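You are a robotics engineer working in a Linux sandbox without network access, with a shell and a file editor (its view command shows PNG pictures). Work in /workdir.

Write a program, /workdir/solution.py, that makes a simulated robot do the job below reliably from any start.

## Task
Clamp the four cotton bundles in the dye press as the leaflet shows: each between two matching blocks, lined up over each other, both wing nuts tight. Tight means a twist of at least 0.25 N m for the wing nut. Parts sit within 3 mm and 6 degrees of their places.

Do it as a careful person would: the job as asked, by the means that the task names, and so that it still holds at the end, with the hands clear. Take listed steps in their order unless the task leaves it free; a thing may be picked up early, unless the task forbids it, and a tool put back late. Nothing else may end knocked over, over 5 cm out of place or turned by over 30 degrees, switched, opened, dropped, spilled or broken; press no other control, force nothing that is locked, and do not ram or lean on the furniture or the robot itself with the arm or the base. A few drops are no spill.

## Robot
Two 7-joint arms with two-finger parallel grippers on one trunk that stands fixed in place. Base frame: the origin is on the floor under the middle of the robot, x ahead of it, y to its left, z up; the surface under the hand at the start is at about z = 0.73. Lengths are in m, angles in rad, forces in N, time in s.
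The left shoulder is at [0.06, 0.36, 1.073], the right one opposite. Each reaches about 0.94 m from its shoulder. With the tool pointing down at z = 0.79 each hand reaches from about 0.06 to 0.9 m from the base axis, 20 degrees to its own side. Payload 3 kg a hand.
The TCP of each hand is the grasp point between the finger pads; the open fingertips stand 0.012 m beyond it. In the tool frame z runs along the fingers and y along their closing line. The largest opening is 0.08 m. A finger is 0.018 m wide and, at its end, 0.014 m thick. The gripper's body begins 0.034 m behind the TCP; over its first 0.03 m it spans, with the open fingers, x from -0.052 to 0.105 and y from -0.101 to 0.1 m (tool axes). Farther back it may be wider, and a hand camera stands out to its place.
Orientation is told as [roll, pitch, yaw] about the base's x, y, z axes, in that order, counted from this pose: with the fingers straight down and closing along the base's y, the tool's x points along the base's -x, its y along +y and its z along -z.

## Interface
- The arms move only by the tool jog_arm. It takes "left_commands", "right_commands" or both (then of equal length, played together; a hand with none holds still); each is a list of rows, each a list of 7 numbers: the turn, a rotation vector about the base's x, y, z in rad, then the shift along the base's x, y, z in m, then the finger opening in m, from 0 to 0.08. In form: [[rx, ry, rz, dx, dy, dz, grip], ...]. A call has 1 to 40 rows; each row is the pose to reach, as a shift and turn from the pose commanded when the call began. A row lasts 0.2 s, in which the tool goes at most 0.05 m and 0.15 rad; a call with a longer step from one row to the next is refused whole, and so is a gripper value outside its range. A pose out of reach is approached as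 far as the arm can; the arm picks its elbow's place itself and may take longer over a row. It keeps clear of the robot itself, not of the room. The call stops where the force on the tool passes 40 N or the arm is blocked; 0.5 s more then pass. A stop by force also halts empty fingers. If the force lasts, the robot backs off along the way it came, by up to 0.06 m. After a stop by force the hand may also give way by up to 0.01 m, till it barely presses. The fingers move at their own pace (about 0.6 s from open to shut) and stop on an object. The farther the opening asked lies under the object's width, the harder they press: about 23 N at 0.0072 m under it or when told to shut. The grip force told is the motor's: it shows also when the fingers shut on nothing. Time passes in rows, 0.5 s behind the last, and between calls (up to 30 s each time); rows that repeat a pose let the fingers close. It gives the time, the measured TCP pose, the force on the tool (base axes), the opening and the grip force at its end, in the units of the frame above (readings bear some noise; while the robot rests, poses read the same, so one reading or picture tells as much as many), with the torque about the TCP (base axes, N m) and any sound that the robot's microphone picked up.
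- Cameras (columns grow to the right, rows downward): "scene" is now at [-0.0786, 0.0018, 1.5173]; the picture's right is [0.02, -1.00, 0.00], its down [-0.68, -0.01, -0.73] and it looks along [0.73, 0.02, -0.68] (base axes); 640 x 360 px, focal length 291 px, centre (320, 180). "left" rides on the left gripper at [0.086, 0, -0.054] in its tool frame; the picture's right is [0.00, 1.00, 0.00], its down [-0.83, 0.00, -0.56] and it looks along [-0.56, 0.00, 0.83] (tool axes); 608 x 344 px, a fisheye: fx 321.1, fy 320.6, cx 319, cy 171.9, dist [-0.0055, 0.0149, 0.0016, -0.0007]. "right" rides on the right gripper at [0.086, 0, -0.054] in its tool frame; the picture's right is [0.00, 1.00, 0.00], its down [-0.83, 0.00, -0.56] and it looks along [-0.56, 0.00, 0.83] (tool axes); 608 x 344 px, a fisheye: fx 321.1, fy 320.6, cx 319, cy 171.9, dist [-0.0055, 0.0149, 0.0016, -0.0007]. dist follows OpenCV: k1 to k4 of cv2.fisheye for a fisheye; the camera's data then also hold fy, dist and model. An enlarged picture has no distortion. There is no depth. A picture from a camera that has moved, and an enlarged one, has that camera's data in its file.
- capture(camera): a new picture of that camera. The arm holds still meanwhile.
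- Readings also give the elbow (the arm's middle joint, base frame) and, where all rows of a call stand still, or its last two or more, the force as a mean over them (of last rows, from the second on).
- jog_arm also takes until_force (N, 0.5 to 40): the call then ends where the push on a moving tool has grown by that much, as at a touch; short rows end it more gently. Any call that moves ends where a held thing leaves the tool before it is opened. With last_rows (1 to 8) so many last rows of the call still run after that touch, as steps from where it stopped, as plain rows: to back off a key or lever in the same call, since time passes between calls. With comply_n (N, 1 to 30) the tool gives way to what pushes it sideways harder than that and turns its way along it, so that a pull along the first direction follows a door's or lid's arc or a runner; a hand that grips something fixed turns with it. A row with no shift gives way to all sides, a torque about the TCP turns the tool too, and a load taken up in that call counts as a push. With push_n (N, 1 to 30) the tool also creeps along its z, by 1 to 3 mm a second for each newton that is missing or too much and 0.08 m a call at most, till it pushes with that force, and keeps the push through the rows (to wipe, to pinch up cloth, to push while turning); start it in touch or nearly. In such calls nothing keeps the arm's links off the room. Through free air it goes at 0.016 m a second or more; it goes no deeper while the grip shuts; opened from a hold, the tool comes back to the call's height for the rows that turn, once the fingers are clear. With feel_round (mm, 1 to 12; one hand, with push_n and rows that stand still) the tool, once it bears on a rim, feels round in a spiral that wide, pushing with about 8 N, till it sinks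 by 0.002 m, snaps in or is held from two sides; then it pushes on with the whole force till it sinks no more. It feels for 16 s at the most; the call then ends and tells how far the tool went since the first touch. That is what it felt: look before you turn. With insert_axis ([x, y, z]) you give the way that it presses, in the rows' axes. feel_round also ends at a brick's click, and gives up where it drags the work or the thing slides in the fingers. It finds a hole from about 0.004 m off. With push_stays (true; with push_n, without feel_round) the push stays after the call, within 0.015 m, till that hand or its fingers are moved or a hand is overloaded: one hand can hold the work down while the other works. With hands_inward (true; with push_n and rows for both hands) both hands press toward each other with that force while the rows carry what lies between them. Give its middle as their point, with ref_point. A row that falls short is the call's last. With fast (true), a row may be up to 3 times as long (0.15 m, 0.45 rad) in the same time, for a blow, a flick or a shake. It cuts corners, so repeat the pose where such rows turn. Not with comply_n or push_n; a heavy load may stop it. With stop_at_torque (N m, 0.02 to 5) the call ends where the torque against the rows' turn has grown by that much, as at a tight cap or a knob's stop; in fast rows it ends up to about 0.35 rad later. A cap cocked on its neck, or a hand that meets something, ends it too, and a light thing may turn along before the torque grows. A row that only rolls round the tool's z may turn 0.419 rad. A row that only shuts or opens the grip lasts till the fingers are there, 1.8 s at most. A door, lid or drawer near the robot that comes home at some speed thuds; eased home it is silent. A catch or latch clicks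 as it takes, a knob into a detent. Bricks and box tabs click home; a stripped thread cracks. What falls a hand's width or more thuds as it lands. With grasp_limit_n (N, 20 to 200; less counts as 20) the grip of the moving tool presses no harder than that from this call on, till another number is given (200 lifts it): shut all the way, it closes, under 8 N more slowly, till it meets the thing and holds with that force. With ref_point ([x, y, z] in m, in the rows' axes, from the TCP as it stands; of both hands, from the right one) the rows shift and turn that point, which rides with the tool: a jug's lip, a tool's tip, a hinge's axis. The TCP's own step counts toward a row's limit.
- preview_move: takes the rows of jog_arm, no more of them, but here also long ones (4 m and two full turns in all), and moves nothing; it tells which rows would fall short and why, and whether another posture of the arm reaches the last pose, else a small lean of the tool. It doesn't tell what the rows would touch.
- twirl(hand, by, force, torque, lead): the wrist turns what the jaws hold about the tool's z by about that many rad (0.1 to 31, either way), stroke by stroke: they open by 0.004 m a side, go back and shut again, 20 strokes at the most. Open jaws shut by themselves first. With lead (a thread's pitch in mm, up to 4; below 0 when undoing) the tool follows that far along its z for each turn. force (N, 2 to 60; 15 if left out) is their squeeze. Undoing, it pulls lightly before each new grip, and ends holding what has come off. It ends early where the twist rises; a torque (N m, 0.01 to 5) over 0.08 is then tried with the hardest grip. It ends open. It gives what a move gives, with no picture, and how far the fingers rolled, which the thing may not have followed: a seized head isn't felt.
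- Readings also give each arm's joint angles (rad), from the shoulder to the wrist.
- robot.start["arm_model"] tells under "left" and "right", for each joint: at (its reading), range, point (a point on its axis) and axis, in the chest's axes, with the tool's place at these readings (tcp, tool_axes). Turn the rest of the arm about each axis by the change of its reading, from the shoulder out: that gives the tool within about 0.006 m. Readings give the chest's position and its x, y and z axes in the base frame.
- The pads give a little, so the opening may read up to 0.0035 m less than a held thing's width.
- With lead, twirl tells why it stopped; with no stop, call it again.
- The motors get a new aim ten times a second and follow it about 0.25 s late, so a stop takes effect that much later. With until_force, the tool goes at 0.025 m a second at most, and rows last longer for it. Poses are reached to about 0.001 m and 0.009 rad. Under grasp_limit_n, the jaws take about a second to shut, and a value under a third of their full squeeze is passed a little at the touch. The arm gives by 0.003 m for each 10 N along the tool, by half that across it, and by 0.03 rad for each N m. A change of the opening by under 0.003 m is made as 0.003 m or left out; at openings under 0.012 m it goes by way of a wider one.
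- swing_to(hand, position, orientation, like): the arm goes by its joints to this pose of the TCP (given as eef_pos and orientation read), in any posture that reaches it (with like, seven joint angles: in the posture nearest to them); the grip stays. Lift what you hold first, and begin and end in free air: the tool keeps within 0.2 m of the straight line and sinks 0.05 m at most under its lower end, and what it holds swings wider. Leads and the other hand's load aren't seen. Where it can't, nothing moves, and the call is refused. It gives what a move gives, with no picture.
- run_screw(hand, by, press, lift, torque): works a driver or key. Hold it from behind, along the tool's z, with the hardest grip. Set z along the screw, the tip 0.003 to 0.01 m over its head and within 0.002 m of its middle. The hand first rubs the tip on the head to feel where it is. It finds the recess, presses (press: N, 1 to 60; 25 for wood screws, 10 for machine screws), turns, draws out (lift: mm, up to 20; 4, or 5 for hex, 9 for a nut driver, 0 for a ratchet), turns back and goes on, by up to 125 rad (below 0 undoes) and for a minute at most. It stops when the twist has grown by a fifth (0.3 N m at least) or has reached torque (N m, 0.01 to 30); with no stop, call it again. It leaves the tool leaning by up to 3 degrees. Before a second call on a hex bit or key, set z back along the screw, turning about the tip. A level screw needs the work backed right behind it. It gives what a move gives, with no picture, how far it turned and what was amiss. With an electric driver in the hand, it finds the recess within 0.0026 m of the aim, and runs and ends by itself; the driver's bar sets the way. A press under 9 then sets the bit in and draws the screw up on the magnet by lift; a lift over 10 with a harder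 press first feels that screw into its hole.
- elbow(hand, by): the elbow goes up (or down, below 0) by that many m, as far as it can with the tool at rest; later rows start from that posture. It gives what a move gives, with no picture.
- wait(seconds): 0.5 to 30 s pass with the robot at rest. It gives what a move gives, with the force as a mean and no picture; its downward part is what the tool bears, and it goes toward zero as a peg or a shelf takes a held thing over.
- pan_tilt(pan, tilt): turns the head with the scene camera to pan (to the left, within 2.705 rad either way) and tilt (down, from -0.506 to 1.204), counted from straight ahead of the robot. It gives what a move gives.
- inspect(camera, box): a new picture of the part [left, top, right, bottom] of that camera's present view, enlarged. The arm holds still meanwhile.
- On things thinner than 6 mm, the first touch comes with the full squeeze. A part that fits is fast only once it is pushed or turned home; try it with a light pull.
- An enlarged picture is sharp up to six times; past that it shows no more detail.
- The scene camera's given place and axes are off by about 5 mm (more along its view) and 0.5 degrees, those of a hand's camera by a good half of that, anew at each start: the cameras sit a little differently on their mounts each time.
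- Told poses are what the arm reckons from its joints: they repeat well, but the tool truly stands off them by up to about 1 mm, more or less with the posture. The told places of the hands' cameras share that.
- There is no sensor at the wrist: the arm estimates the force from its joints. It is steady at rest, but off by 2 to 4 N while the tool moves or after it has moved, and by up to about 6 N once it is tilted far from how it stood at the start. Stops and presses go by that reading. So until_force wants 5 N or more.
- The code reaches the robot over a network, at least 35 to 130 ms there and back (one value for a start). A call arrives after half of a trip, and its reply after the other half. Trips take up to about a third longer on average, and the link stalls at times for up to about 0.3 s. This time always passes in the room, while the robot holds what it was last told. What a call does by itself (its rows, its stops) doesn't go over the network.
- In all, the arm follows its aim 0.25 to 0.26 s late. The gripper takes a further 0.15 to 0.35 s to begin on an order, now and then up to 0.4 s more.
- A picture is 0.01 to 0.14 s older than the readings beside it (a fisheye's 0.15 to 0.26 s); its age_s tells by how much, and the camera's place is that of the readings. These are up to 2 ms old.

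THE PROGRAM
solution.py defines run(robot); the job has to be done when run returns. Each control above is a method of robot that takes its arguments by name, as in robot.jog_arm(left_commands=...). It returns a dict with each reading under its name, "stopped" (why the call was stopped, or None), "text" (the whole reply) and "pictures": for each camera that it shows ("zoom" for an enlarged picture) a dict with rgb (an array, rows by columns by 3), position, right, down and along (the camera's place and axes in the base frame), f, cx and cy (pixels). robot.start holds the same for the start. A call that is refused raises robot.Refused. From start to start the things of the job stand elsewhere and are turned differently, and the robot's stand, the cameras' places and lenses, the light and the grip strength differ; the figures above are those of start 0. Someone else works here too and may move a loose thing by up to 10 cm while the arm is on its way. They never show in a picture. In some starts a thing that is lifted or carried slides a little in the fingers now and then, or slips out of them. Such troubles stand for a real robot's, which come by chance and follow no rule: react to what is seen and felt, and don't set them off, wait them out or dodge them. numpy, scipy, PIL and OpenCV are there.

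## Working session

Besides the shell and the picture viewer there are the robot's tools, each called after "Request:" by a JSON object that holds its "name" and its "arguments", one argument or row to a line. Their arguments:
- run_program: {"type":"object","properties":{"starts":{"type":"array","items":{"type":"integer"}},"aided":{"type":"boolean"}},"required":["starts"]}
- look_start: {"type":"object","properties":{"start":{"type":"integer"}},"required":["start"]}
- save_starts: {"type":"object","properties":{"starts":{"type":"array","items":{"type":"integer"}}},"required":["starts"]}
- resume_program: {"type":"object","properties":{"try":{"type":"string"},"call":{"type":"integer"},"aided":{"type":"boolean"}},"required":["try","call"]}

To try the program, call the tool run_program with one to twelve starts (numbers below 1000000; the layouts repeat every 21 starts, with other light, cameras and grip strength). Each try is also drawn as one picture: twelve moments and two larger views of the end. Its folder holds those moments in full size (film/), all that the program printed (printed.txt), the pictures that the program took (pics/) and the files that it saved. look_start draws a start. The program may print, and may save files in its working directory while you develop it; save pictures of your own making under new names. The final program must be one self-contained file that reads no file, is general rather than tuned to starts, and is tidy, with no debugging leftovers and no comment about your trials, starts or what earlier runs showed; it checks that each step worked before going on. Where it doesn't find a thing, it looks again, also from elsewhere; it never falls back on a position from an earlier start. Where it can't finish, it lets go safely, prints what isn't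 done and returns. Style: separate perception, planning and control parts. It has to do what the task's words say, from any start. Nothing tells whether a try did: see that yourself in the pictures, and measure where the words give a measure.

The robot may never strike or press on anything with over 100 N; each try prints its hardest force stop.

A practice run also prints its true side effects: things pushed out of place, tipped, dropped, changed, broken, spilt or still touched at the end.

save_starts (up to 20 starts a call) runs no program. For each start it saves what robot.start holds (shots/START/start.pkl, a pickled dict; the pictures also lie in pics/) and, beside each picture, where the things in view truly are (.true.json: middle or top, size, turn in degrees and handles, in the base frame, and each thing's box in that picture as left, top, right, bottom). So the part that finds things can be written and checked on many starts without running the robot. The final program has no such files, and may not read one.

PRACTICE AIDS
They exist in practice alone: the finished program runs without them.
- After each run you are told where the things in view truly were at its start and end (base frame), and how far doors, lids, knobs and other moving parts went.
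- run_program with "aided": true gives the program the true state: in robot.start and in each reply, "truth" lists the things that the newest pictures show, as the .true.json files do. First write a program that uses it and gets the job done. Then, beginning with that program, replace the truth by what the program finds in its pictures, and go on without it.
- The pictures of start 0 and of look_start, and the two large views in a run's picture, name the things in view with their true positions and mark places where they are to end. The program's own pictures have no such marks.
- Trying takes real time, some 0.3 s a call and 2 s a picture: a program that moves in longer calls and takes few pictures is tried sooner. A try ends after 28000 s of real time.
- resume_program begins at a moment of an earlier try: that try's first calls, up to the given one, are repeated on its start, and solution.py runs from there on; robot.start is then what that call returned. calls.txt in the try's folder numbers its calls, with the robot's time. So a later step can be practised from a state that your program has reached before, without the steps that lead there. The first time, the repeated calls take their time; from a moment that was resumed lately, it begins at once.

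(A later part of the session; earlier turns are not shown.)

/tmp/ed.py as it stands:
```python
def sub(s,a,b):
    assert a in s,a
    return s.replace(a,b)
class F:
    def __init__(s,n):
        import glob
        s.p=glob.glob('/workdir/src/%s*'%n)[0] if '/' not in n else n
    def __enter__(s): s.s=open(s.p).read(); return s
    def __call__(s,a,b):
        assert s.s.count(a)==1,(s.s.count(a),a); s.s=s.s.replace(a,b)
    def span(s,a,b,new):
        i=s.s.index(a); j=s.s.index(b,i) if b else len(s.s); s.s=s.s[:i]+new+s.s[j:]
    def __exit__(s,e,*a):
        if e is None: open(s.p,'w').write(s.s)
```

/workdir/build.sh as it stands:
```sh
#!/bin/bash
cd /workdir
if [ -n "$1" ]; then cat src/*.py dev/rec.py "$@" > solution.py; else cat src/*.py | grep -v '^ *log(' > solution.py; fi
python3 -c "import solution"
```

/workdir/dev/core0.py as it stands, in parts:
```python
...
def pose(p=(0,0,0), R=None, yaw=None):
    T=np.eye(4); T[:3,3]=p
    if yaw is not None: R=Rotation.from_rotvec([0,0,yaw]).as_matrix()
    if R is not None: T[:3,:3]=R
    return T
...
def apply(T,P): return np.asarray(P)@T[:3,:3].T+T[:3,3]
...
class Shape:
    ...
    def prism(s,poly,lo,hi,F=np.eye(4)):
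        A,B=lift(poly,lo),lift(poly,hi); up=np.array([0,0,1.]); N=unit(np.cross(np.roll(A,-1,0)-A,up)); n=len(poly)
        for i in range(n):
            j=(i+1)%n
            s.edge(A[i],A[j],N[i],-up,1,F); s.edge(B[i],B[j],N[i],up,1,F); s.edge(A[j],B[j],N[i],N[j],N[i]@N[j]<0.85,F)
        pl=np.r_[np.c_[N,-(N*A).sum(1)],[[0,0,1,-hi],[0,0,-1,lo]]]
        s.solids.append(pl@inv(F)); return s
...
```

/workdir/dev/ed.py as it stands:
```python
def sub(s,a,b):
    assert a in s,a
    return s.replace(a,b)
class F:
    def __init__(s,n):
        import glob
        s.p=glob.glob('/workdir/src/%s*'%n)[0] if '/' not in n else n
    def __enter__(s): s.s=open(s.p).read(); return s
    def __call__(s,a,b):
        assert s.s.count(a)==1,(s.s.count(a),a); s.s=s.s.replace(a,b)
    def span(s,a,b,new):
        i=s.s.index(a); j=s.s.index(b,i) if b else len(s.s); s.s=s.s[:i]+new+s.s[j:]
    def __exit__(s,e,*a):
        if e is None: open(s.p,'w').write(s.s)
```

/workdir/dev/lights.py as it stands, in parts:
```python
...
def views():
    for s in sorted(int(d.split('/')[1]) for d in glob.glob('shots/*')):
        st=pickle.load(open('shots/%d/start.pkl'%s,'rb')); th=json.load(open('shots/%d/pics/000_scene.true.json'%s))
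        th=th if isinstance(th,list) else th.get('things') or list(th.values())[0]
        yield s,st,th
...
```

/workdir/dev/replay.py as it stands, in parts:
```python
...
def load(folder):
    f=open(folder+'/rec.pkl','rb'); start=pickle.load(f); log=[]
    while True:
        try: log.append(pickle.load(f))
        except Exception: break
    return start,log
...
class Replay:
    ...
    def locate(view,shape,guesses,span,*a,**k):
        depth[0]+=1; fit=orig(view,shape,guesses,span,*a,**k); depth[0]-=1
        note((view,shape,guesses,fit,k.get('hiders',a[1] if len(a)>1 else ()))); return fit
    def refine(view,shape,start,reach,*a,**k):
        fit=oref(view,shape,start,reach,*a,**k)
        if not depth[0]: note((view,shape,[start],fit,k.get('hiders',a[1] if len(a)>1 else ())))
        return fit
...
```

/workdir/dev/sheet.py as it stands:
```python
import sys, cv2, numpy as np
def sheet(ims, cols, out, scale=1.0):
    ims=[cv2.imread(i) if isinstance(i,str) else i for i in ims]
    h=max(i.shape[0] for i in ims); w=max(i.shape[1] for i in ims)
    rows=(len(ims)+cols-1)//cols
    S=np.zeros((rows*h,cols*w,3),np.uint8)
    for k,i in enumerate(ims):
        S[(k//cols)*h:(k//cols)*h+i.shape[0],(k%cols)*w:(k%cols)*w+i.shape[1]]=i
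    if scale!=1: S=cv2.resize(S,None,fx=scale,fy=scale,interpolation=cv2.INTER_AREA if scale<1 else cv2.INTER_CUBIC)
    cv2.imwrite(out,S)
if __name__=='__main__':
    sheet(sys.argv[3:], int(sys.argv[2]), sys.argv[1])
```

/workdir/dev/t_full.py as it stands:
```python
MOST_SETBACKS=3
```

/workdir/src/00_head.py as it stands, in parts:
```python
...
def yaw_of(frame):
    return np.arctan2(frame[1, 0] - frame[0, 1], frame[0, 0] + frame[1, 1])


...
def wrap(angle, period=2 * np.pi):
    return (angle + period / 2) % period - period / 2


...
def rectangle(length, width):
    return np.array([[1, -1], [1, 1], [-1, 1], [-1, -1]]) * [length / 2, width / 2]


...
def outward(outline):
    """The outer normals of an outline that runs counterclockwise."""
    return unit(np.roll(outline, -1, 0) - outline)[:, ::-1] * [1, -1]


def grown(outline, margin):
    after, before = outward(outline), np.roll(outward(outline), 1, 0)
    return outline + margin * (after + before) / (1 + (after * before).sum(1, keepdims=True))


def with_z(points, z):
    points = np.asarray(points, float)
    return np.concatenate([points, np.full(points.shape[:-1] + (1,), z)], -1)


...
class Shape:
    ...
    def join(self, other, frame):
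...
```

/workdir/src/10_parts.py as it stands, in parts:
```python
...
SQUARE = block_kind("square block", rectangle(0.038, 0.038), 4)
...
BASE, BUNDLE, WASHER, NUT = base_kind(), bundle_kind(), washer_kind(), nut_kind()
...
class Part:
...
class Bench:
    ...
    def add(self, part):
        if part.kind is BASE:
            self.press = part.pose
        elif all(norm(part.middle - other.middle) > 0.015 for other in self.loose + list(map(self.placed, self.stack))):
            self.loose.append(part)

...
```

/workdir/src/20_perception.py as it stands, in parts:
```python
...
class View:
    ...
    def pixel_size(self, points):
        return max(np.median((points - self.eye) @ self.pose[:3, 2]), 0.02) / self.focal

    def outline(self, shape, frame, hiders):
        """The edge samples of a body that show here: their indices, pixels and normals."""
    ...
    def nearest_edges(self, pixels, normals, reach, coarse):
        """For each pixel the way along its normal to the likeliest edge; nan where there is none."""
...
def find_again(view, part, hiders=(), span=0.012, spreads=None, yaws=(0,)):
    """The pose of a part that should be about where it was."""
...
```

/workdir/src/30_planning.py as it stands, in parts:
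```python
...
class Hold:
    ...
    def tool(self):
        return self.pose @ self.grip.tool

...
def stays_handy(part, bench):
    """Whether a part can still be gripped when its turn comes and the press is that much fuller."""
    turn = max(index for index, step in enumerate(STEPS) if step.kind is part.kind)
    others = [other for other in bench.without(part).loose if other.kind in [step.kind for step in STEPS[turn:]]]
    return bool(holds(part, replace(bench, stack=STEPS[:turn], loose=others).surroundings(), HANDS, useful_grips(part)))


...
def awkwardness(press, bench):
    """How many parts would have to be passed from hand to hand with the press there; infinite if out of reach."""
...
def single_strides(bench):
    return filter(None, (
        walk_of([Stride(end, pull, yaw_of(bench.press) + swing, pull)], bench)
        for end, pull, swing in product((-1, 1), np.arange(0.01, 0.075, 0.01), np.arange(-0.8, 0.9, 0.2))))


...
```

View /tmp/s.png

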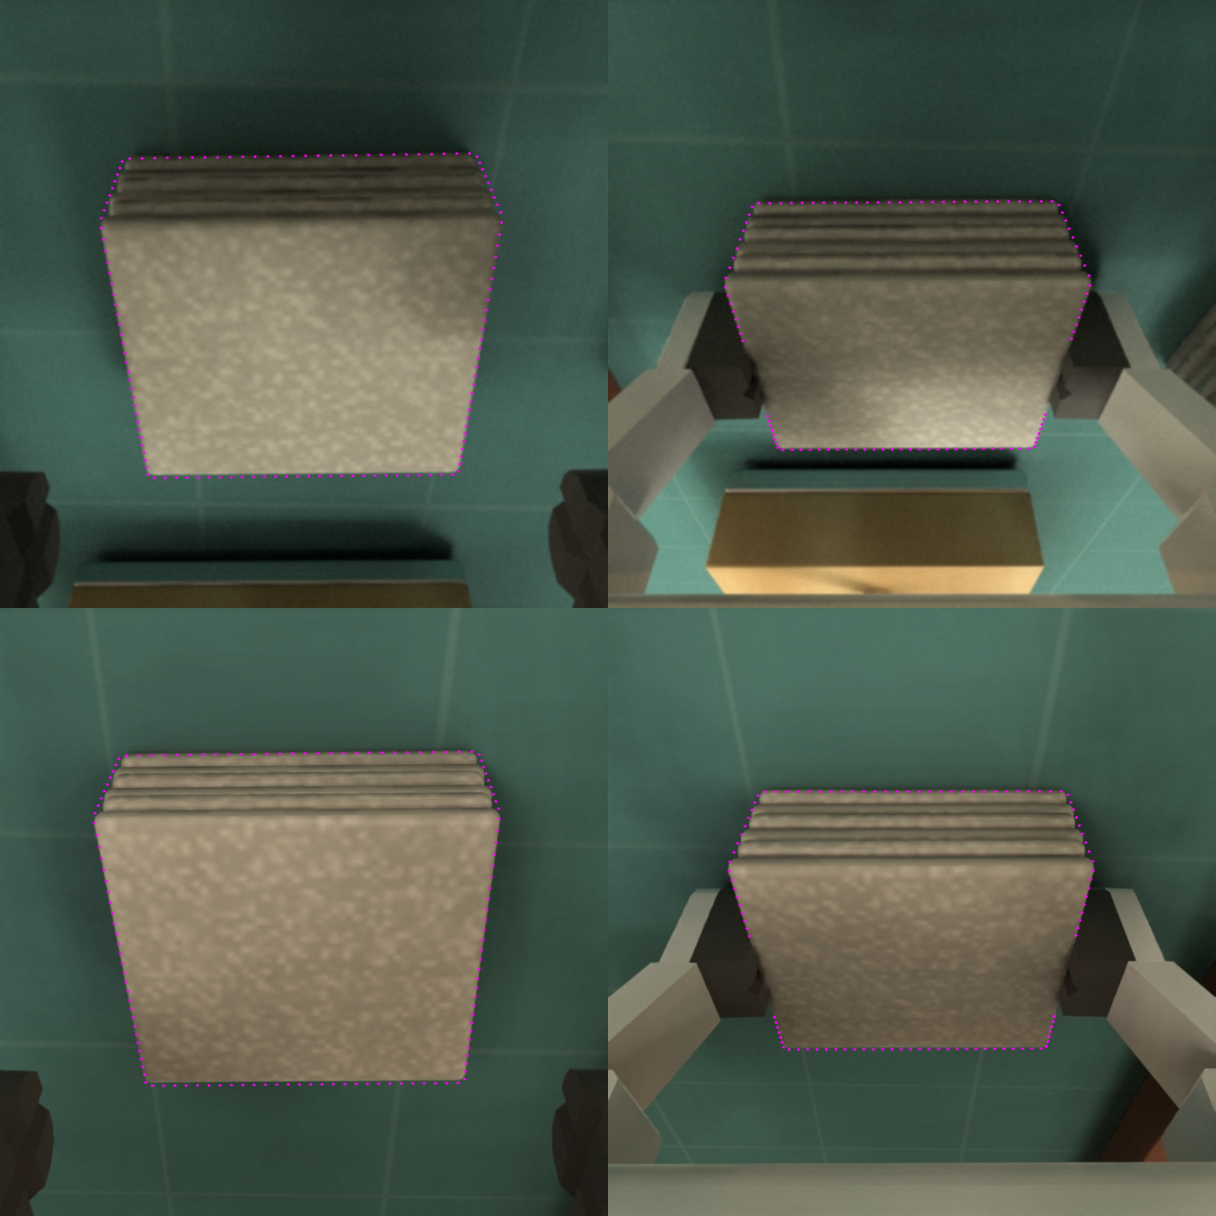

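```bash
cd /workdir && cat > /tmp/b.py <<'EOF'
import sys,pickle
sys.path.insert(0,'/workdir/dev')
from replay import *
from collections import defaultdict
S.log=lambda *a:None
np.set_printoptions(precision=2)
O=[o for o in pickle.load(open('/tmp/views.pkl','rb')) if o[1]==sys.argv[1]]
for f,n,got in O:
    for v,T in got: v.rgb=v.rgb.astype(np.float32); v._blurred={1:v.rgb}
def test(shape):
    D=[];R=defaultdict(list); X=[]
    for f,n,got in O:
        Ts=[]
        for i,(v,T) in enumerate(got):
            T2=S.refine(v,shape,T,0.0015).pose; Ts.append(T2)
            sh,px,nr=v.outline(shape,T2,()); P=S.apply(T2,shape.points[sh]); size=v.pixel_size(P)
            w=v.nearest_edges(px,nr,0.001/size,max(1,int(shape.fuzz/size)))
            out=np.sign(((px-px.mean(0))*nr).sum(1)); w=w*out*size*1000
            loc=(P-T2[:3,3])@v.tool[:3,:3]; top=shape.points[sh][:,2]>shape.points[:,2].max()-1e-5; bot=shape.points[sh][:,2]<shape.points[:,2].min()+1e-5
            tang=np.abs(shape.tangents[sh]@T2[:3,:3].T@v.tool[:3,0])
            for k,m in (('near',bot&(tang<.3)),('far',top&(tang<.3)),('side',top&(tang>.7)),('vert',~top&~bot)):
                if m.any(): R[i,k].append(np.nanmedian(w[m]))
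        D.append((Ts[1]-Ts[0])[:3,3]@v.tool[:3,0]*1000); X.append((Ts[1]-got[1][1])[:3,3]@v.tool[:3,0]*1000)
    return 'd=%.2f±%.2f dx=%.2f '%(np.mean(D),np.std(D),np.mean(X))+' '.join('%d%s %.2f'%(*k,np.nanmean(v)) for k,v in R.items())
if sys.argv[1]=='cotton bundle':
  for w,lo,hi in ((0.0554,0.0006,0.0185),(0.0554,0.0006,0.019),(0.055,0.0006,0.0185),(0.055,0.001,0.0185),(0.0546,0.001,0.019),(0.0546,0.0006,0.019)):
    print(w,lo,hi,test(S.Shape(0.002,fuzz=0.0005).prism(S.rectangle(w+2e-5,w+2e-5),lo,hi,rounding=1e-5)))
else: print(test(S.SQUARE.shape))
EOF
python3 /tmp/b.py 'cotton bundle' 2>&1 | grep -v -i warn; python3 /tmp/b.py 'square block' 2>&1 | grep -v -i warn
```

```text
0.0554 0.0006 0.0185 d=-0.39±0.26 dx=0.00 0near -0.07 0far -0.37 0side 0.03 0vert -0.52 1near 0.02 1far -0.16 1side 0.09 1vert -0.38
0.0554 0.0006 0.019 d=-0.32±0.26 dx=0.08 0near -0.07 0far -0.73 0side -0.12 0vert -0.51 1near -0.04 1far -0.58 1side -0.17 1vert -0.44
0.055 0.0006 0.0185 d=-0.36±0.26 dx=0.18 0near -0.02 0far -0.17 0side 0.23 0vert -0.31 1near 0.04 1far -0.01 1side 0.30 1vert -0.15
0.055 0.001 0.0185 d=-0.28±0.26 dx=0.41 0near 0.04 0far -0.08 0side 0.23 0vert -0.37 1near 0.12 1far 0.09 1side 0.29 1vert -0.27
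0.0546 0.001 0.019 d=-0.17±0.26 dx=0.79 0near -0.03 0far -0.16 0side 0.28 0vert -0.21 1near -0.01 1far -0.12 1side 0.23 1vert -0.15
0.0546 0.0006 0.019 d=-0.27±0.25 dx=0.55 0near -0.09 0far -0.25 0side 0.28 0vert -0.13 1near -0.08 1far -0.22 1side 0.23 1vert -0.03
d=-0.23±0.24 dx=-0.00 0near -0.07 0far -0.12 0side 0.06 0vert -0.12 1near -0.08 1far -0.15 1side 0.05 1vert -0.02
```

```bash
cd /workdir && sed -i 's/for w,lo,hi in (.*/for w,lo,hi in ((0.0554,0.0012,0.0185),(0.0554,0.0016,0.0185),(0.0554,0.002,0.0185),(0.0554,0.0016,0.0188),(0.0554,0.002,0.0188),(0.0552,0.0016,0.0188)):/' /tmp/b.py && python3 /tmp/b.py 'cotton bundle' 2>&1 | grep -v -i warn
```

```text
0.0554 0.0012 0.0185 d=-0.27±0.27 dx=0.39 0near -0.03 0far -0.21 0side 0.03 0vert -0.63 1near 0.11 1far -0.00 1side 0.09 1vert -0.54
0.0554 0.0016 0.0185 d=-0.18±0.28 dx=0.65 0near 0.01 0far -0.11 0side 0.03 0vert -0.71 1near 0.17 1far 0.11 1side 0.09 1vert -0.60
0.0554 0.002 0.0185 d=-0.90±0.95 dx=0.09 0near 0.06 0far -0.02 0side 0.03 0vert -0.77 1near 0.02 1far -0.12 1side 0.11 1vert -0.32
0.0554 0.0016 0.0188 d=-0.09±0.27 dx=0.82 0near -0.06 0far -0.28 0side -0.06 0vert -0.73 1near 0.04 1far -0.09 1side -0.05 1vert -0.63
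0.0554 0.002 0.0188 d=-0.93±1.04 dx=0.16 0near -0.03 0far -0.17 0side -0.06 0vert -0.81 1near -0.04 1far -0.35 1side -0.03 1vert -0.30
0.0552 0.0016 0.0188 d=-0.11±0.27 dx=0.86 0near -0.02 0far -0.19 0side 0.04 0vert -0.63 1near 0.09 1far -0.04 1side 0.04 1vert -0.59
```

```bash
cd /workdir && cp -r src dev/src_062 && PYTHONPATH=dev python3 - <<'EOF'
from ed import F
with F('00') as f:
    f('''ends=True, rounding=0.0):
        """Rounded edges show only against the background, and that much farther in."""
        outline, low, high = grown(outline, -rounding), low + rounding, high - rounding
        under, over, sides = with_z(outline, low), with_z(outline, high), with_z(outward(outline), 0)
''','''ends=True, rounding=0.0, taper=0.0):
        """Rounded edges show only against the background, and that much farther in; a taper draws in the foot."""
        outline, low, high = grown(outline, -rounding), low + rounding, high - rounding
        under, over = with_z(grown(outline, -taper), low), with_z(outline, high)
        sides = with_z(outward(outline), -taper / (high - low))
''')
EOF
./build.sh dev/t_full.py
python3 - <<'EOF'
s=open('/tmp/b.py').read()
i=s.index("  for w,lo,hi"); j=s.index("else: print")
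s=s[:i]+"""  for lo,hi,t in ((0.0003,0.0188,0),(0.0003,0.0188,0.0006),(0.0003,0.0188,0.0009),(0.0003,0.0188,0.0012),(0.0006,0.0188,0.0007),(0.0003,0.019,0.001),(0,0.019,0.0012)):
    print(lo,hi,t,test(S.Shape(0.002,fuzz=0.0005).prism(S.rectangle(0.056,0.056),lo,hi,rounding=0.0003,taper=t)))
"""+s[j:]
open('/tmp/b.py','w').write(s)
EOF
python3 /tmp/b.py 'cotton bundle' 2>&1 | grep -v -i warn
```

```text
0.0003 0.0188 0 d=-0.39±0.26 dx=0.00 0near -0.07 0far -0.38 0side 0.03 0vert -0.52 1near 0.01 1far -0.17 1side 0.09 1vert -0.38
0.0003 0.0188 0.0006 d=-0.35±0.26 dx=0.53 0near 0.02 0far -0.09 0side 0.03 0vert -0.32 1near 0.07 1far 0.05 1side 0.09 1vert -0.08
0.0003 0.0188 0.0009 d=-0.32±0.26 dx=0.80 0near 0.08 0far 0.05 0side 0.03 0vert -0.23 1near 0.10 1far 0.16 1side 0.09 1vert -0.03
0.0003 0.0188 0.0012 d=-0.10±0.85 dx=0.56 0near -0.09 0far -0.22 0side 0.03 0vert 0.13 1near 0.02 1far 0.06 1side 0.10 1vert 0.10
0.0006 0.0188 0.0007 d=-0.27±0.26 dx=0.80 0near 0.09 0far 0.02 0side 0.03 0vert -0.34 1near 0.14 1far 0.16 1side 0.09 1vert -0.14
0.0003 0.019 0.001 d=-0.29±0.26 dx=0.98 0near 0.04 0far -0.01 0side -0.03 0vert -0.23 1near 0.04 1far 0.05 1side -0.02 1vert -0.04
0 0.019 0.0012 d=-0.36±0.26 dx=0.95 0near 0.03 0far 0.02 0side -0.03 0vert -0.11 1near 0.02 1far 0.04 1side -0.01 1vert 0.02
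```

```bash
cd /workdir && cat > /tmp/c.py <<'EOF'
import sys,pickle
sys.path.insert(0,'/workdir/dev')
from replay import *
S.log=lambda *a:None
np.set_printoptions(precision=2)
O=[o for o in pickle.load(open('/tmp/views.pkl','rb')) if o[1]=='cotton bundle']
for f,n,got in O:
    for v,T in got: v.rgb=v.rgb.astype(np.float32); v._blurred={1:v.rgb}
for lo,hi,t in ((0.0003,0.0188,0),(0,0.019,0.0012),(0,0.019,0.001),(0,0.019,0.0008)):
    sh=S.Shape(0.002,fuzz=0.0005).prism(S.rectangle(0.056,0.056),lo,hi,rounding=0.0003,taper=t); S.BUNDLE.shape=sh
    rng=np.random.default_rng(0); E=[[],[],[],[]]; sup=[]
    for f,n,got in O:
        for k in range(4):
            v,T=got[0]; p=S.Part(S.BUNDLE,S.pose(np.r_[rng.normal(0,0.002,2),0])@T); p.pose=S.find_again(v,p); E[0].append((p.pose-T)[:3,3]@v.tool[:3,0]*1000)
            q=S.refine(v,sh,S.pose(np.r_[rng.normal(0,0.0008,2),0])@p.pose,0.002,S.ASKEW); E[3].append((q.pose-T)[:3,3]@v.tool[:3,0]*1000)
            v,T=got[1]; p.pose=S.pose(np.r_[rng.normal(0,0.0004,2),0])@p.pose; p.pose=S.find_again(v,p,(),0.003); E[1].append((p.pose-T)[:3,3]@v.tool[:3,0]*1000)
            s=S.find_again(v,p,(),0.001,[S.UNSURE]); s2=S.locate(v,sh,[S.pose(rng.normal(0,0.0002,3))@s],0.006,S.UNSURE,axes=v.tool[:3,1:3].T); E[2].append(np.linalg.norm((s2.pose-s)[:3,3])*1000); sup.append(s2.support)
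    print(t,*[np.percentile(e,(0,5,50,95,100)) for e in E],min(sup),flush=True)
EOF
python3 /tmp/c.py
```

```text
0 [-0.   -0.    0.    0.    0.01] [-0. -0.  0.  0.  0.] [0.   0.   0.   0.01 0.01] [-1.24 -0.02  0.1   0.16  0.22] 1.0
0.0012 [0.87 0.88 0.93 1.01 1.01] [0.9  0.91 0.95 1.02 1.03] [0.   0.   0.   0.01 0.04] [-0.18  0.25  0.93  1.    1.01] 0.9809523809523809
0.001 [0.73 0.73 0.77 0.84 0.86] [0.76 0.77 0.78 0.85 0.85] [0.   0.   0.   0.01 0.01] [-0.31  0.67  0.79  0.86  0.87] 0.9807692307692307
0.0008 [0.57 0.57 0.61 0.65 0.68] [0.59 0.59 0.61 0.66 0.67] [0.   0.   0.   0.01 0.01] [-0.44  0.55  0.64  0.72  0.72] 0.9809523809523809
```

```bash
cd /workdir && PYTHONPATH=dev python3 - <<'EOF'
from ed import F
with F('10') as f:
    f("prism(outline, 0.0003, 0.0188, rounding=0.0003)","prism(outline, 0, 0.019, rounding=0.0003, taper=0.0011)")
EOF
sed -n 1,320p src/30_planning.py
```

```text
# ======================================================================================
# Planning
# ======================================================================================

UPPER_ARM, FOREARM, WRIST_OFFSET, TOOL_LENGTH = 0.3266, 0.3928, 0.088, 0.207
EASY_STRETCH, FULL_STRETCH = 0.695, 0.711
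WRIST_MIDDLE, WRIST_RANGE = 0.785, 3.0  # the last 0.14 rad of that range come from the elbow
OVER_RODS = MAT_Z + ROD_TOP + 0.04
HOVER = 0.04
CLEARANCE = 0.003
SPARE_OPENING, ROD_OPENING = 0.01, 0.04
HOOK_DEPTH = 0.004
TRAILS = (0.35, 0.2, 0.7)  # how far behind the hook a dragged plank pivots: likely, at least, at most
WALK_COST = 3  # moving the press is as much work as moving this many parts
PARKED_JOINTS = (-0.53, -0.33, 0.0, 2.68, 0.0, 0.78, -0.83)


def shoulder(hand):
    return np.array([0.06, 0.36 * SIDE[hand], 1.073])


def bearing(hand, point):
    x, y = point[:2] - shoulder(hand)[:2]
    return np.arctan2(y, x)


def tool_pose(position, yaw, lean=(0, 0, 0)):
    """The tool pointing down at that yaw, then leant by a level rotation vector."""
    return pose(position, turn=lean) @ pose(yaw=yaw) @ DOWN


def middle_yaw(hand, point):
    """The tool's yaw at that point when the wrist is in the middle of its range."""
    return bearing(hand, point) - SIDE[hand] * WRIST_MIDDLE


def yaw_and_lean(hand, tool):
    """The reverse of tool_pose, with the yaw counted so that it lies in the wrist's range."""
    middle = middle_yaw(hand, tool[:3, 3])
    yaw = middle + wrap(yaw_of(tool @ DOWN) - middle)
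    return yaw, turn_of(tool @ DOWN @ pose(yaw=-yaw))


def arm_joints(hand, tool):
    """With the elbow up: where the elbow and the wrist are, and the direction from the wrist to the tool's axis."""
    axis, root = tool[:3, 2], shoulder(hand)
    flange, elbow = tool[:3, 3] - TOOL_LENGTH * axis, root
    for _ in range(3):
        ahead = unit(flange - elbow - axis * (axis @ (flange - elbow)))
        wrist = flange - WRIST_OFFSET * ahead
        stretch, line = norm(wrist - root), unit(wrist - root)
        along = min(UPPER_ARM, (stretch ** 2 + UPPER_ARM ** 2 - FOREARM ** 2) / (2 * stretch))
        elbow = root + along * line + np.sqrt(max(0, UPPER_ARM ** 2 - along ** 2)) * unit(UP - line * line[2])
    return elbow, wrist, ahead


def posture(hand, tool):
    """The wrist's distance from the shoulder, its roll off the middle and its bend."""
    elbow, wrist, ahead = arm_joints(hand, tool)
    roll = wrap(np.arctan2(-ahead @ tool[:3, 1], -ahead @ tool[:3, 0]) + SIDE[hand] * WRIST_MIDDLE)
    return norm(wrist - shoulder(hand)), roll, np.arctan2((wrist - elbow) @ ahead, (wrist - elbow) @ tool[:3, 2])


def strain(hand, tool):
    """How near a pose is to the arm's limits: 0 where it is easy, infinite where it is out of reach."""
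    stretch, roll, bend = posture(hand, tool)
    if not (0.25 < stretch < FULL_STRETCH and abs(roll) < WRIST_RANGE and bend > 0.1):
        return np.inf
    return 40 * max(0, stretch - EASY_STRETCH) + max(0, abs(roll) - 2.7)


def reaches(hand, point):
    return posture(hand, tool_pose(point, 0))[0] < (EASY_STRETCH + FULL_STRETCH) / 2


def outstretched(hand, point, yaw):
    """Tool poses at the point, first upright, then with the fingers pointing more and more along that yaw."""
    return [tool_pose(point, yaw - SIDE[hand] * turn) @ pose(turn=(0, lean, 0)) for turn, lean in
            [(0, 0), (np.pi / 2, 0), (-np.pi / 2, 0)] + [(np.pi, lean) for lean in np.arange(0, 0.95, 0.1)]]


def parking(hand):
    return tool_pose((0.40, 0.56 * SIDE[hand], 0.98), -0.3 * SIDE[hand])


def lookout(hand, point, turn, height=0.32, slant=0.45):
    """A tool pose in reach whose camera sees the point from that high, turned that far off the arm's line."""
    tool = tool_pose((0, 0, 0), bearing(hand, point) - SIDE[hand] * turn)
    tool[:3, 3] = point - apply(tool, CAMERA_AT + height * np.array([-np.tan(slant), 0, 1]))
    while posture(hand, tool)[0] > EASY_STRETCH:
        tool[:2, 3] -= 0.01 * heading(bearing(hand, tool[:3, 3]))
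    return tool


def nearer_hand(point):
    return min(HANDS, key=lambda hand: norm(point - shoulder(hand)))


def hand_gap(tool, opening, surroundings):
    """How far the hand is from its surroundings; the fingertips may come nearer end on."""
    limits = np.array(finger_boxes(opening) + list(HAND_BOXES))
    limits[:, 2] = np.minimum(limits[:, 2], FINGER_TIP - CLEARANCE - 0.001)
    middles, halves = limits.mean(2), np.ptp(limits, axis=2) / 2
    corners = apply(tool, middles[:, None] + halves[:, None] * grid(*[(-1, 1)] * 3)).reshape(-1, 3)
    x, y, z = points = apply(inv(tool), surroundings.points).T
    points = points[:, (np.abs(x) < 0.15) & (np.abs(y) < 0.15) & (z < 0.03)]
    gaps = np.maximum.reduce([np.abs(points[axis] - middles[:, axis, None]) - halves[:, axis, None] for axis in range(3)])
    return min(surroundings.gap(corners), gaps.min(initial=1))


def clears_forearm(hand, tool, surroundings, place=EYE):
    """Whether the forearm, which bulges to the left at the wrist, is clear; it only comes low when the tool leans."""
    lean = tilt_of(tool @ DOWN)
    if lean < 0.1:
        return True
    elbow, wrist, ahead = arm_joints(hand, tool)
    middles = wrist + grid(np.arange(0, 0.25, 0.03), (0, 0.03, 0.06, 0.09)) @ [unit(elbow - wrist), np.cross(ahead, tool[:3, 2])]
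    return surroundings.gap(apply(inv(place), middles)) > 0.05 + 0.025 * lean


def between(hand, poses, step, turn_step):
    """Tool poses in short steps from the first of the poses through the others."""
    path = []
    for start, end in zip(poses, poses[1:]):
        (yaw0, lean0), (yaw1, lean1) = yaw_and_lean(hand, start), yaw_and_lean(hand, end)
        shift = end[:3, 3] - start[:3, 3]
        turn = abs(yaw1 - yaw0) + 1.8 * norm(lean1 - lean0)
        count = int(np.ceil(max(norm(shift) / step, turn / turn_step, 1)))
        path += [tool_pose(start[:3, 3] + s * shift, yaw0 + s * (yaw1 - yaw0), lean0 + s * (lean1 - lean0))
                 for s in np.arange(1, count + 1) / count]
    return path


def route(hand, start, end, opening, load, surroundings):
    """Waypoints from start to end, as low as they can be with the hand and its load well clear."""
    def is_clear(tool):
        room = min(0.015, 0.002 + 0.3 * min(norm((tool - other)[:2, 3]) for other in (start, end)))
        return hand_gap(tool, opening, surroundings) > room and clears_forearm(hand, tool, surroundings) and (
            load is None or load.kind.shape.gap(apply(inv(tool @ load.pose), surroundings.points)) > room)

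    lowest = max(start[2, 3], end[2, 3])
    for z in np.r_[np.arange(lowest, OVER_RODS + 0.03, 0.02), max(lowest, OVER_RODS + 0.05)]:
        level = [at_height(start, z), at_height(end, z)]
        if all(map(is_clear, between(hand, level, 0.015, 0.1))):
            break
    return level + [end]


def clearing_height(part, press):
    """How far a part is lifted before it is carried; one that sits on the rods has to leave them."""
    rods = apply(inv(part.pose) @ press, [[x, 0, part.pose[2, 3] - MAT_Z] for x in (-ROD_X, ROD_X)])
    if part.kind in ON_RODS and part.kind.shape.gap(rods) < 0.003:
        return max(0.02, MAT_Z + ROD_TOP + 0.018 - part.pose[2, 3])
    return HOVER


def viewing_height(kind):
    """How far over its grip the hand's camera sees the whole of a part."""
    return max(HOVER, 0.7 * kind.radius)


def entry_height(step):
    """How far over its place a part meets the rods' tips or the rim of its pocket."""
    return ROD_TOP - step.pose[2, 3] if step.kind in ON_RODS else POCKET_DEPTH


def landmark_of(step):
    """The body, in the frame of the press, that a small part has to fit on or into; None if it only lies."""
    if step.kind in (WASHER, NUT):
        return ROD_TIP, pose((step.pose[0, 3], 0, 0))
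    holders = [Part(BASE, EYE)] + [other for other in STEPS if other.kind is BOARD]
    return next((holder.body for holder in holders if holder.pose[2, 3] < step.pose[2, 3]
                 < holder.pose[2, 3] + holder.kind.height), None)


# ---- Gripping and moving parts

@dataclass
class Hold:
    """A way for a hand to hold a part that lies at a pose."""
    hand: str
    grip: Grip
    pose: np.ndarray
    cost: float

    @property
    def tool(self):
        return self.pose @ self.grip.tool

    @property
    def opening(self):
        return self.grip.width + SPARE_OPENING


def holds(part, surroundings, hands, grips):
    """The holds on a part that are in reach and leave the open hand clear; deep, firm ones cost least."""
    found = []
    for frame, grip in product([unrolled(part.pose) @ turn for turn in part.kind.turns()], grips):
        tool = frame @ grip.tool
        if tilt_of(tool @ DOWN) > 1.1:
            continue
        able = [Hold(hand, grip, frame, strain(hand, tool) + 20 * grip.tool[2, 3] + (not grip.is_firm))
                for hand in hands]
        able = [hold for hold in able if hold.cost < np.inf and clears_forearm(hold.hand, tool, surroundings)]
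        gap = hand_gap(tool, able[0].opening, surroundings) if able else 0
        if gap >= CLEARANCE:
            found += [replace(hold, cost=hold.cost + 300 * max(0, 0.004 - gap)) for hold in able]
    return found


def firm_grips(part):
    return [grip for grip in part.kind.grips if grip.is_firm and tilt_of(part.pose) < 0.01]


def useful_grips(part):
    """The grips with which a part can be fitted into the press, stood upright or laid flat."""
    if is_on_side(part.pose):
        return [grip for grip in part.kind.grips if (part.kind.tipping @ grip.tool)[2, 0] > 0.7]
    return firm_grips(part) or part.kind.grips


@dataclass
class Transfer:
    part: Part
    take: Hold
    put: Hold
    step: Part = None  # the leaflet's step that it does, if any

    @property
    def cost(self):
        turn = yaw_and_lean(self.take.hand, self.take.tool)[0] - yaw_and_lean(self.put.hand, self.put.tool)[0]
        return self.take.cost + self.put.cost + 0.2 * abs(turn) + norm((self.take.pose - self.put.pose)[:3, 3])


def best_transfer(parts, goals, bench, firm=True):
    """The cheapest way to bring one of the parts to one of the goal poses in one go, or None."""
    transfers = []
    for part in parts:
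        surroundings = bench.without(part).surroundings()
        takes = holds(part, surroundings, HANDS, firm_grips(part) if firm else part.kind.grips)
        hands, grips = {take.hand for take in takes}, {take.grip for take in takes}
        puts = [hold for goal in goals for hold in holds(Part(part.kind, goal), surroundings, hands, grips)]
        transfers += [Transfer(part, take, put) for take, put in product(takes, puts)
                      if take.hand == put.hand and take.grip is put.grip
                      and not (bench.shuns(take.tool) or bench.shuns(put.tool))]
    return min(transfers, key=lambda transfer: transfer.cost, default=None)


def goal_poses(step, press):
    """The poses that a step allows; a nut can be set on at any turn."""
    return swivelled(press @ step.pose, np.arange(6 if step.kind is NUT else 1) * np.pi / 6)


def free_spots(part, bench, taken):
    """Spots clear of the outlines taken; first those that are near, roomy and away from the table's edge."""
    radius = min(part.kind.radius, 0.05)
    local = grid(*[np.linspace(-far, far, round(far / 0.004)) for far in WORK_SIZE / 2 - radius - 0.004])
    past = box_gap(local, MAT_SIZE / 2)
    local = np.c_[local, -MAT_THICKNESS * (past > 0)][np.abs(past - 0.005) > radius + 0.008]
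    spots = apply(bench.mat, local)
    room = np.min([outline_gaps(spots, outline) for outline in taken], 0) - radius
    costs = (norm(spots - part.middle, axis=1) + 40 * np.maximum(0, 0.03 - room)
             + 10 * np.maximum(0, 0.06 - local[:, 0] - MAT_SIZE[0] / 2) + 8 * np.maximum(0, spots[:, 0] - 0.75))
    spots = spots[[index for index in np.argsort(costs) if room[index] > 0.01]]
    while len(spots):
        yield spots[0]
        spots = spots[norm(spots - spots[0], axis=1) > 0.025]
    for step in bench.stack:
        if step.kind is BAR and not is_on_side(part.pose):
            yield apply(bench.press @ step.pose, UP * BAR.height)


def best_move(part, bench, suits, attitude, release, keep_clear=()):
    """A transfer to a free spot where the part, let go in one attitude and resting in another, suits; or None."""
    kind, others = part.kind, [bench.base, *bench.without(part).loose]
    taken = [other.footprint for other in others] + list(keep_clear)
    hands = {hold.hand for hold in holds(part, bench.without(part).surroundings(), HANDS, kind.grips)}
    yaws = np.arange(0, 2 * np.pi / (1 if is_on_side(part.pose) else kind.folds) - 0.01, np.pi / 6)

    def is_free(rest):
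        past = past_mat(bench.mat, with_z(rest.footprint, 0))
        return rest.pose[2, 3] > MAT_Z + BASE_TOP or not (
            past.min() < 0 < past.max() or in_the_way(taken, [rest], 0.009) or in_the_way([rest.footprint], others, 0.009))

    for spot in free_spots(part, bench, taken):
        if any(reaches(hand, spot + UP * FINGER_TIP) for hand in hands):
            rests = [Part(kind, pose(spot, yaw) @ attitude) for yaw in yaws]
            goals = [rest.pose @ inv(attitude) @ release for rest in rests if is_free(rest) and suits(rest)]
            transfer = goals and best_transfer([part], goals, bench, firm=False)
            if transfer:
                return transfer
    return None


def settled(frame, mat):
    """Where a part comes to rest that is let go at that pose."""
    if is_on_side(frame) or tilt_of(frame) < 0.01:
        return frame
    return at_height(levelled(frame), MAT_Z if past_mat(mat, frame[:3, 3]) < 0 else TABLE_Z)


def best_relay(part, goals, bench):
    """A move after which the part stands upright and can be brought to one of the goals in one go."""
    release = part.kind.tipping if is_on_side(part.pose) else EYE
    return best_move(part, bench, lambda rest: best_transfer([rest], goals, bench.without(part)), EYE, release)


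def best_righting(part, bench):
    """A move after which a part that lies on its side stands upright."""
    return is_on_side(part.pose) and best_move(
        part, bench, lambda rest: stays_handy(rest, bench.without(part)), EYE, part.kind.tipping)


def stays_handy(part, bench):
    """Whether a part can still be gripped when its turn comes and the press is that much fuller."""
    turn = max(index for index, step in enumerate(STEPS) if step.kind is part.kind)
    others = [other for other in bench.without(part).loose if other.kind in [step.kind for step in STEPS[turn:]]]
    return bool(holds(part, replace(bench, stack=STEPS[:turn], loose=others).surroundings(), HANDS, useful_grips(part)))
```

```bash
cd /workdir && sed -n 320,612p src/30_planning.py
```

```text
def best_stowing(part, bench, keep_clear=(), press=None):
    """A move out of the way, to where the part stays handy with the press at that pose."""
    later = replace(bench.without(part), press=bench.press if press is None else press)
    attitude = part.kind.lying if is_on_side(part.pose) else EYE
    return best_move(part, bench, lambda rest: stays_handy(rest, later), attitude, attitude, keep_clear)


def in_the_way(outlines, parts, margin):
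    middles = np.array([part.middle for part in parts]).reshape(-1, 3)
    gaps = np.transpose([outline_gaps(middles, outline) for outline in outlines])
    return [part for part, row in zip(parts, gaps) if any(
        gap < 1.2 * part.kind.radius + margin and part.gap(outline) < margin for outline, gap in zip(outlines, row))]


# ---- Dragging a plank that is too far off to be gripped

@dataclass
class Drag:
    """A corner of the shut fingers hooks into a plank's hole and pulls it along; the path is the tool's."""
    part: Part
    hand: str
    path: list
    swept: list
    blockers: list


def hook_pose(hand, hole, side):
    """The tool pose with that corner of the shut fingers at the hole, leaning no more than it has to."""
    corner = np.array([-FINGER_WIDTH / 2, side * 0.0125, FINGER_TIP])
    upright = tool_pose(hole, bearing(hand, hole) + np.pi)
    tools = [upright @ pose(turn=(0, lean, 0)) @ pose(yaw=side * 0.28 / lean) @ pose(-corner)
             for lean in np.linspace(0.45, 0.78, 12)]
    return min(tools, key=lambda tool: strain(hand, tool) + 1.5 * tilt_of(tool @ DOWN))


def trailing(frame, end, way, trail):
    """The poses of a plank whose hole is pulled along the way, while it swings about a point that far behind."""
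    hole, pivot = apply(frame, [(end * ROD_X, 0, 0), (end * (ROD_X - trail), 0, 0)])
    for spot in np.linspace(hole, hole + way, 2 + int(norm(way) / 0.02)):
        ahead = unit(spot - pivot)
        pivot = spot - trail * ahead
        yield pose(spot - ROD_X * ahead, np.arctan2(end * ahead[1], end * ahead[0]))


def drag_of(part, end, way, bench):
    """The drag by the hole at that end; None if it is out of reach or something fixed is in the way."""
    fixed, hole = replace(bench, loose=[]).surroundings(), apply(part.pose, (end * ROD_X, 0, part.kind.height))
    swept = [Part(part.kind, frame).footprint for trail in TRAILS for frame in trailing(part.pose, end, way, trail)]
    if in_the_way(swept[1:], [bench.base], 0.003):
        return None
    hand = nearer_hand(hole)
    for side in (-SIDE[hand], SIDE[hand]):
        path = [raised(hook_pose(hand, spot, side), -HOOK_DEPTH) for spot in np.linspace(hole, hole + way, 8)]
        if not bench.shuns(path[0]) and all(strain(hand, tool) < np.inf and hand_gap(tool, 0, fixed) > CLEARANCE
                                            and clears_forearm(hand, tool, fixed) for tool in path):
            points = np.concatenate([apply(tool, HAND_POINTS) for tool in path])
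            swept.append(hull(points[points[:, 2] < MAT_Z + NUT.height + 0.005]))
            return Drag(part, hand, path, swept, in_the_way(swept, bench.without(part).loose, 0.007))
    return None


def best_drag(part, bench):
    """The shortest drag, past the fewest other parts, after which a plank can be gripped with ease."""
    fixed = replace(bench, loose=[]).surroundings()

    def is_handy(frame):
        rest = Part(part.kind, frame)
        return (past_mat(bench.mat, apply(frame, [(-ROD_X, 0, 0), (ROD_X, 0, 0)])).max() < -0.01
                and any(strain(hold.hand, hold.tool) == 0 for hold in holds(rest, fixed, HANDS, firm_grips(rest))))

    drags = []
    for end, yaw in product((-1, 1), yaw_of(bench.mat) + np.arange(-5, 6) * np.pi / 12):
        ways = (with_z(-length * heading(yaw), 0) for length in np.arange(0.03, 0.3, 0.01))
        way = next((way for way in ways if is_handy([*trailing(part.pose, end, way, TRAILS[0])][-1])), None)
        drags.append(way is not None and drag_of(part, end, way, bench))
    return min(filter(None, drags), default=None,
               key=lambda drag: norm((drag.path[-1] - drag.path[0])[:3, 3]) + 0.02 * len(drag.blockers))


# ---- Walking the press into reach

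@dataclass
class Stride:
    """One end of the press is lifted by its rod, pulled, swung about the other end and pulled again."""
    end: int
    first_pull: float
    yaw: float
    last_pull: float

    def poses(self, press):
        def pulled(frame, length):
            return [frame @ pose((self.end * way, 0, 0)) for way in np.linspace(0, length, 2 + int(length / 0.04))]

        path = pulled(press, self.first_pull)
        heel, swing = apply(path[-1], (-self.end * BASE_SIZE[0] / 2, 0, 0)), wrap(self.yaw - yaw_of(press))
        path += [swung(path[-1], heel, angle) for angle in np.linspace(0, swing, 2 + int(abs(swing) / 0.1))[1:]]
        return path + pulled(path[-1], self.last_pull)[1:]

    def tool_path(self, press, stack):
        """The hand that can do it with the least lean, and its poses; None if neither can."""
        tops = [step.top for step in stack if step.kind in ON_RODS and self.end * step.pose[0, 3] >= 0]
        if max(tops, default=0) > ROD_TOP - 0.01:
            return None
        rod = apply(press, (self.end * ROD_X, 0, max([ROD_TOP - 0.028, *tops]) + 0.014))
        options = [(tilt_of(tool @ DOWN) + posture(hand, tool)[0], hand, tool)
                   for hand in HANDS for tool in outstretched(hand, rod, bearing(hand, rod))]
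        places, shape = self.poses(press), press_shape(tuple(stack))
        for _, hand, tool in sorted(options, key=lambda option: option[0]):
            path = [place @ inv(press) @ tool for place in places]
            if (all(strain(hand, frame) < 0.4 for frame in path)
                    and all(clears_forearm(hand, frame, shape, place) for frame, place in zip(path, places))
                    and not (stack and hand_gap(inv(press) @ tool, ROD_OPENING, shape) < CLEARANCE)):
                return hand, path
        return None


@dataclass
class Walk:
    goal: np.ndarray
    strides: list
    swept: list
    blockers: list
    cost: float


def walk_of(strides, bench):
    """The walk that the strides make; None if they are out of reach or swing the press off the mat."""
    paths = [[bench.press]]
    for stride in strides:
        paths.append(stride.poses(paths[-1][-1]))
    swept = [apply(frame, with_z(BASE.outline, 0))[:, :2] for path in paths for frame in path]
    overhang = past_mat(bench.mat, with_z(swept, 0))
    if overhang.max() > overhang[0].max(initial=0) + 0.01 or not all(
            stride.tool_path(path[-1], bench.stack) for stride, path in zip(strides, paths)):
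        return None
    blockers = in_the_way(swept, bench.loose, 0.007)
    effort = sum(1 + 40 * part.kind.radius for part in blockers) + 4 * norm(np.diff(swept, axis=0), axis=2).max(1).sum()
    return Walk(paths[-1][-1], strides, swept, blockers, WALK_COST + effort)


def stride_pairs(press, goal):
    """The ways to bring the press to the goal in two strides."""
    length = BASE_SIZE[0]
    for end, overshoot in product((-1, 1), np.arange(0, 0.13, 0.02)):
        way = apply(inv(press) @ goal, (end * (length / 2 + overshoot), 0, 0)) * end + (length / 2, 0, 0)
        swing = np.arcsin(np.clip(way[1] / length, -1, 1))
        pull = way[0] - length * np.cos(swing)
        if abs(way[1]) < length and pull > -0.003:
            yield [Stride(end, max(0, pull), yaw_of(press) + swing, 0), Stride(-end, 0, yaw_of(goal), overshoot)]


def awkwardness(press, bench):
    """How many parts would have to be passed from hand to hand with the press there; infinite if out of reach."""
    total = 0
    for step in bench.to_do:
        place = apply(press @ step.pose, UP * FINGER_TIP)
        putters = {hand for hand in HANDS if reaches(hand, place)}
        takers = {hand for hand in HANDS for part in bench.loose if part.kind is step.kind
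                  and (SIDE[hand] * part.middle[1] > 0 or reaches(hand, part.middle))}
        if not putters or (takers and not putters & takers):
            total += 1 if putters and step.kind not in PLANKS else np.inf
    return total


def crowding(press, bench):
    """About how many parts would lie too near the press there to be gripped."""
    middles = apply(inv(press), np.reshape([part.middle for part in bench.loose], (-1, 3)))
    return np.clip(1 - box_gap(middles[:, :2], BASE_SIZE / 2) / 0.07, 0, 1).sum()


def stands(bench):
    """Poses on the mat at which the press would lie across before the robot."""
    goals = [pose((x, y, MAT_Z), yaw) for x, y, yaw in
             grid(np.arange(0.6, 0.765, 0.01), np.arange(-0.06, 0.065, 0.015), (-np.pi / 2, np.pi / 2))]
    return [goal for goal in goals if past_mat(bench.mat, apply(goal, with_z(BASE.outline, 0))).max() < 0.005]


def best_walk(bench):
    """The walk that brings the press to where it saves the most work; None where it is best left."""
    best, least = None, awkwardness(bench.press, bench)
    if least <= WALK_COST:
        return None
    goals = stands(bench)
    costs = [10 * awkwardness(goal, bench) + crowding(goal, bench) + 5 * norm((goal - bench.press)[:3, 3])
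             for goal in goals]
    for cost, goal in sorted(zip(costs, goals), key=lambda entry: entry[0])[:40]:
        for strides in stride_pairs(bench.press, goal) if cost + WALK_COST + 1 < least else ():
            walk = walk_of(strides, bench)
            if walk and cost + walk.cost < least:
                best, least = walk, cost + walk.cost
    return best if least < np.inf else best_approach(bench)


def single_strides(bench):
    return filter(None, (
        walk_of([Stride(end, pull, yaw_of(bench.press) + swing, pull)], bench)
        for end, pull, swing in product((-1, 1), np.arange(0.01, 0.075, 0.01), np.arange(-0.8, 0.9, 0.2))))


def best_approach(bench):
    """Where two strides don't suffice: the single one that brings the farther rod nearest."""
    def remoteness(walk):
        rods = apply(walk.goal, [[x, 0, ROD_TOP] for x in (-ROD_X, ROD_X)])
        return max(norm(rod - shoulder(nearer_hand(rod))) for rod in rods) + 0.003 * walk.cost

    return min(single_strides(bench), key=remoteness, default=None)


def best_retreat(part, bench):
    """The least walk of the press after which a part that it hems in can be gripped; None if there is none."""
    def frees(goal):
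        nearer = replace(bench.without(part), press=pose(0.008 * unit(with_z((part.pose - goal)[:2, 3], 0))) @ goal)
        return awkwardness(goal, bench) < np.inf and holds(part, nearer.surroundings(), HANDS, part.kind.grips)

    def double_strides():
        for goal in sorted(filter(frees, stands(bench)), key=lambda goal: norm(goal - bench.press))[:40]:
            yield from filter(None, (walk_of(strides, bench) for strides in stride_pairs(bench.press, goal)))

    if frees(bench.press):
        return None
    margin = min(0.007, part.gap(bench.base.footprint) - 0.001)
    return next((walk for walks in (single_strides(bench), double_strides())
                 for walk in sorted(walks, key=lambda walk: walk.cost)
                 if not in_the_way(walk.swept, [part], margin) and frees(walk.goal)), None)


# ---- What to do next

def stowings(parts, bench, keep_clear=(), press=None):
    """Moves that get the parts out of the way, and then those for the neighbours that hem them in."""
    yield from (best_stowing(part, bench, keep_clear, press) for part in parts)
    for part in parts:
        near = in_the_way([part.footprint], bench.without(part).loose, 0.025)
        if near and best_stowing(part, bench.without(*near), keep_clear, press):
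            room = polygon(part.kind.radius + 0.02, 12) + part.middle[:2]
            yield from (best_stowing(other, bench, [*keep_clear, room], press) for other in near)


def draggings(parts, bench):
    for drag in filter(None, (best_drag(part, bench) for part in parts if part.kind in PLANKS)):
        yield from stowings(drag.blockers, bench, drag.swept)
        yield None if drag.blockers else drag


def options(bench):
    """What could be done toward the leaflet's next step, the best first; None for what isn't possible."""
    step, strays = bench.to_do[0], in_the_way([bench.base.footprint], bench.loose, 1e-6)
    yield from stowings([part for part in strays if part.kind is not step.kind], bench)

    walk = best_walk(bench)
    later = replace(bench, press=walk.goal) if walk else bench
    cramped = [part for part in bench.loose if not stays_handy(part, later)]
    if walk:
        yield from stowings(walk.blockers + cramped, bench, walk.swept, walk.goal)
        yield from draggings(walk.blockers, bench)
        yield walk
    yield from stowings([part for part in cramped if part.kind is not step.kind], bench)

    parts = [part for part in bench.loose if part.kind is step.kind]
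    parts, goals = [part for part in parts if part in strays] or parts, goal_poses(step, bench.press)
    transfer = best_transfer(parts, goals, bench)
    yield transfer and replace(transfer, step=step)
    yield from (best_relay(part, goals, bench) for part in parts)
    yield from (best_righting(part, bench) for part in parts)
    yield from stowings([part for part in parts if part in cramped or 0.01 < tilt_of(part.pose) < 1.2], bench)
    yield from draggings(parts, bench)
    for walk in filter(None, (best_retreat(part, bench) for part in parts if part in cramped and part not in strays)):
        yield from stowings(walk.blockers, bench, walk.swept, walk.goal)
        yield walk


def next_action(bench):
    return next(filter(None, options(bench)), None)


# ---- Turning the nuts

def screwed(nut, angle):
    """A nut's pose after that clockwise turn on its thread."""
    return moved(nut, (0, 0, -THREAD_PITCH * angle / (2 * np.pi), 0, 0, -angle))


def plan_stroke(hand, nut, angle=np.pi):
    """The tool pose on a nut's hub, and how much of the clockwise angle the wrist can turn from there."""
    hub = nut[:3, 3] + UP * (FINGER_TIP + 0.0035)
    middle, wanted = middle_yaw(hand, hub), np.clip(angle / 2, -1, 1)
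    roll = wanted + wrap(yaw_of(nut) - HUB_FLAT - middle - wanted, np.pi)
    return tool_pose(hub, middle + roll), np.clip(angle, roll - 2.6, roll + 2.3)
```

```bash
cd /workdir && cat > dev/t_walk.py <<'EOF'
MOST_SETBACKS=3
_na=next_action; _done=set()
def next_action(bench):
    n=len(bench.stack)
    if n in (5,12,15,17) and n not in _done:
        _done.add(n)
        ws=[w for w in single_strides(bench) if not w.blockers and awkwardness(w.goal,bench)<=max(2,awkwardness(bench.press,bench))
            and abs(abs(yaw_of(w.goal))-np.pi/2)<0.3 and abs(w.goal[1,3])<0.06 and all(stays_handy(p,replace(bench,press=w.goal)) for p in bench.loose)]
        print('forced',n,len(ws))
        if ws: return max(ws,key=lambda w:w.cost+5*abs(wrap(yaw_of(w.goal)-yaw_of(bench.press))))
    return _na(bench)
EOF
./build.sh dev/t_walk.py
```

```text
(no output)
```

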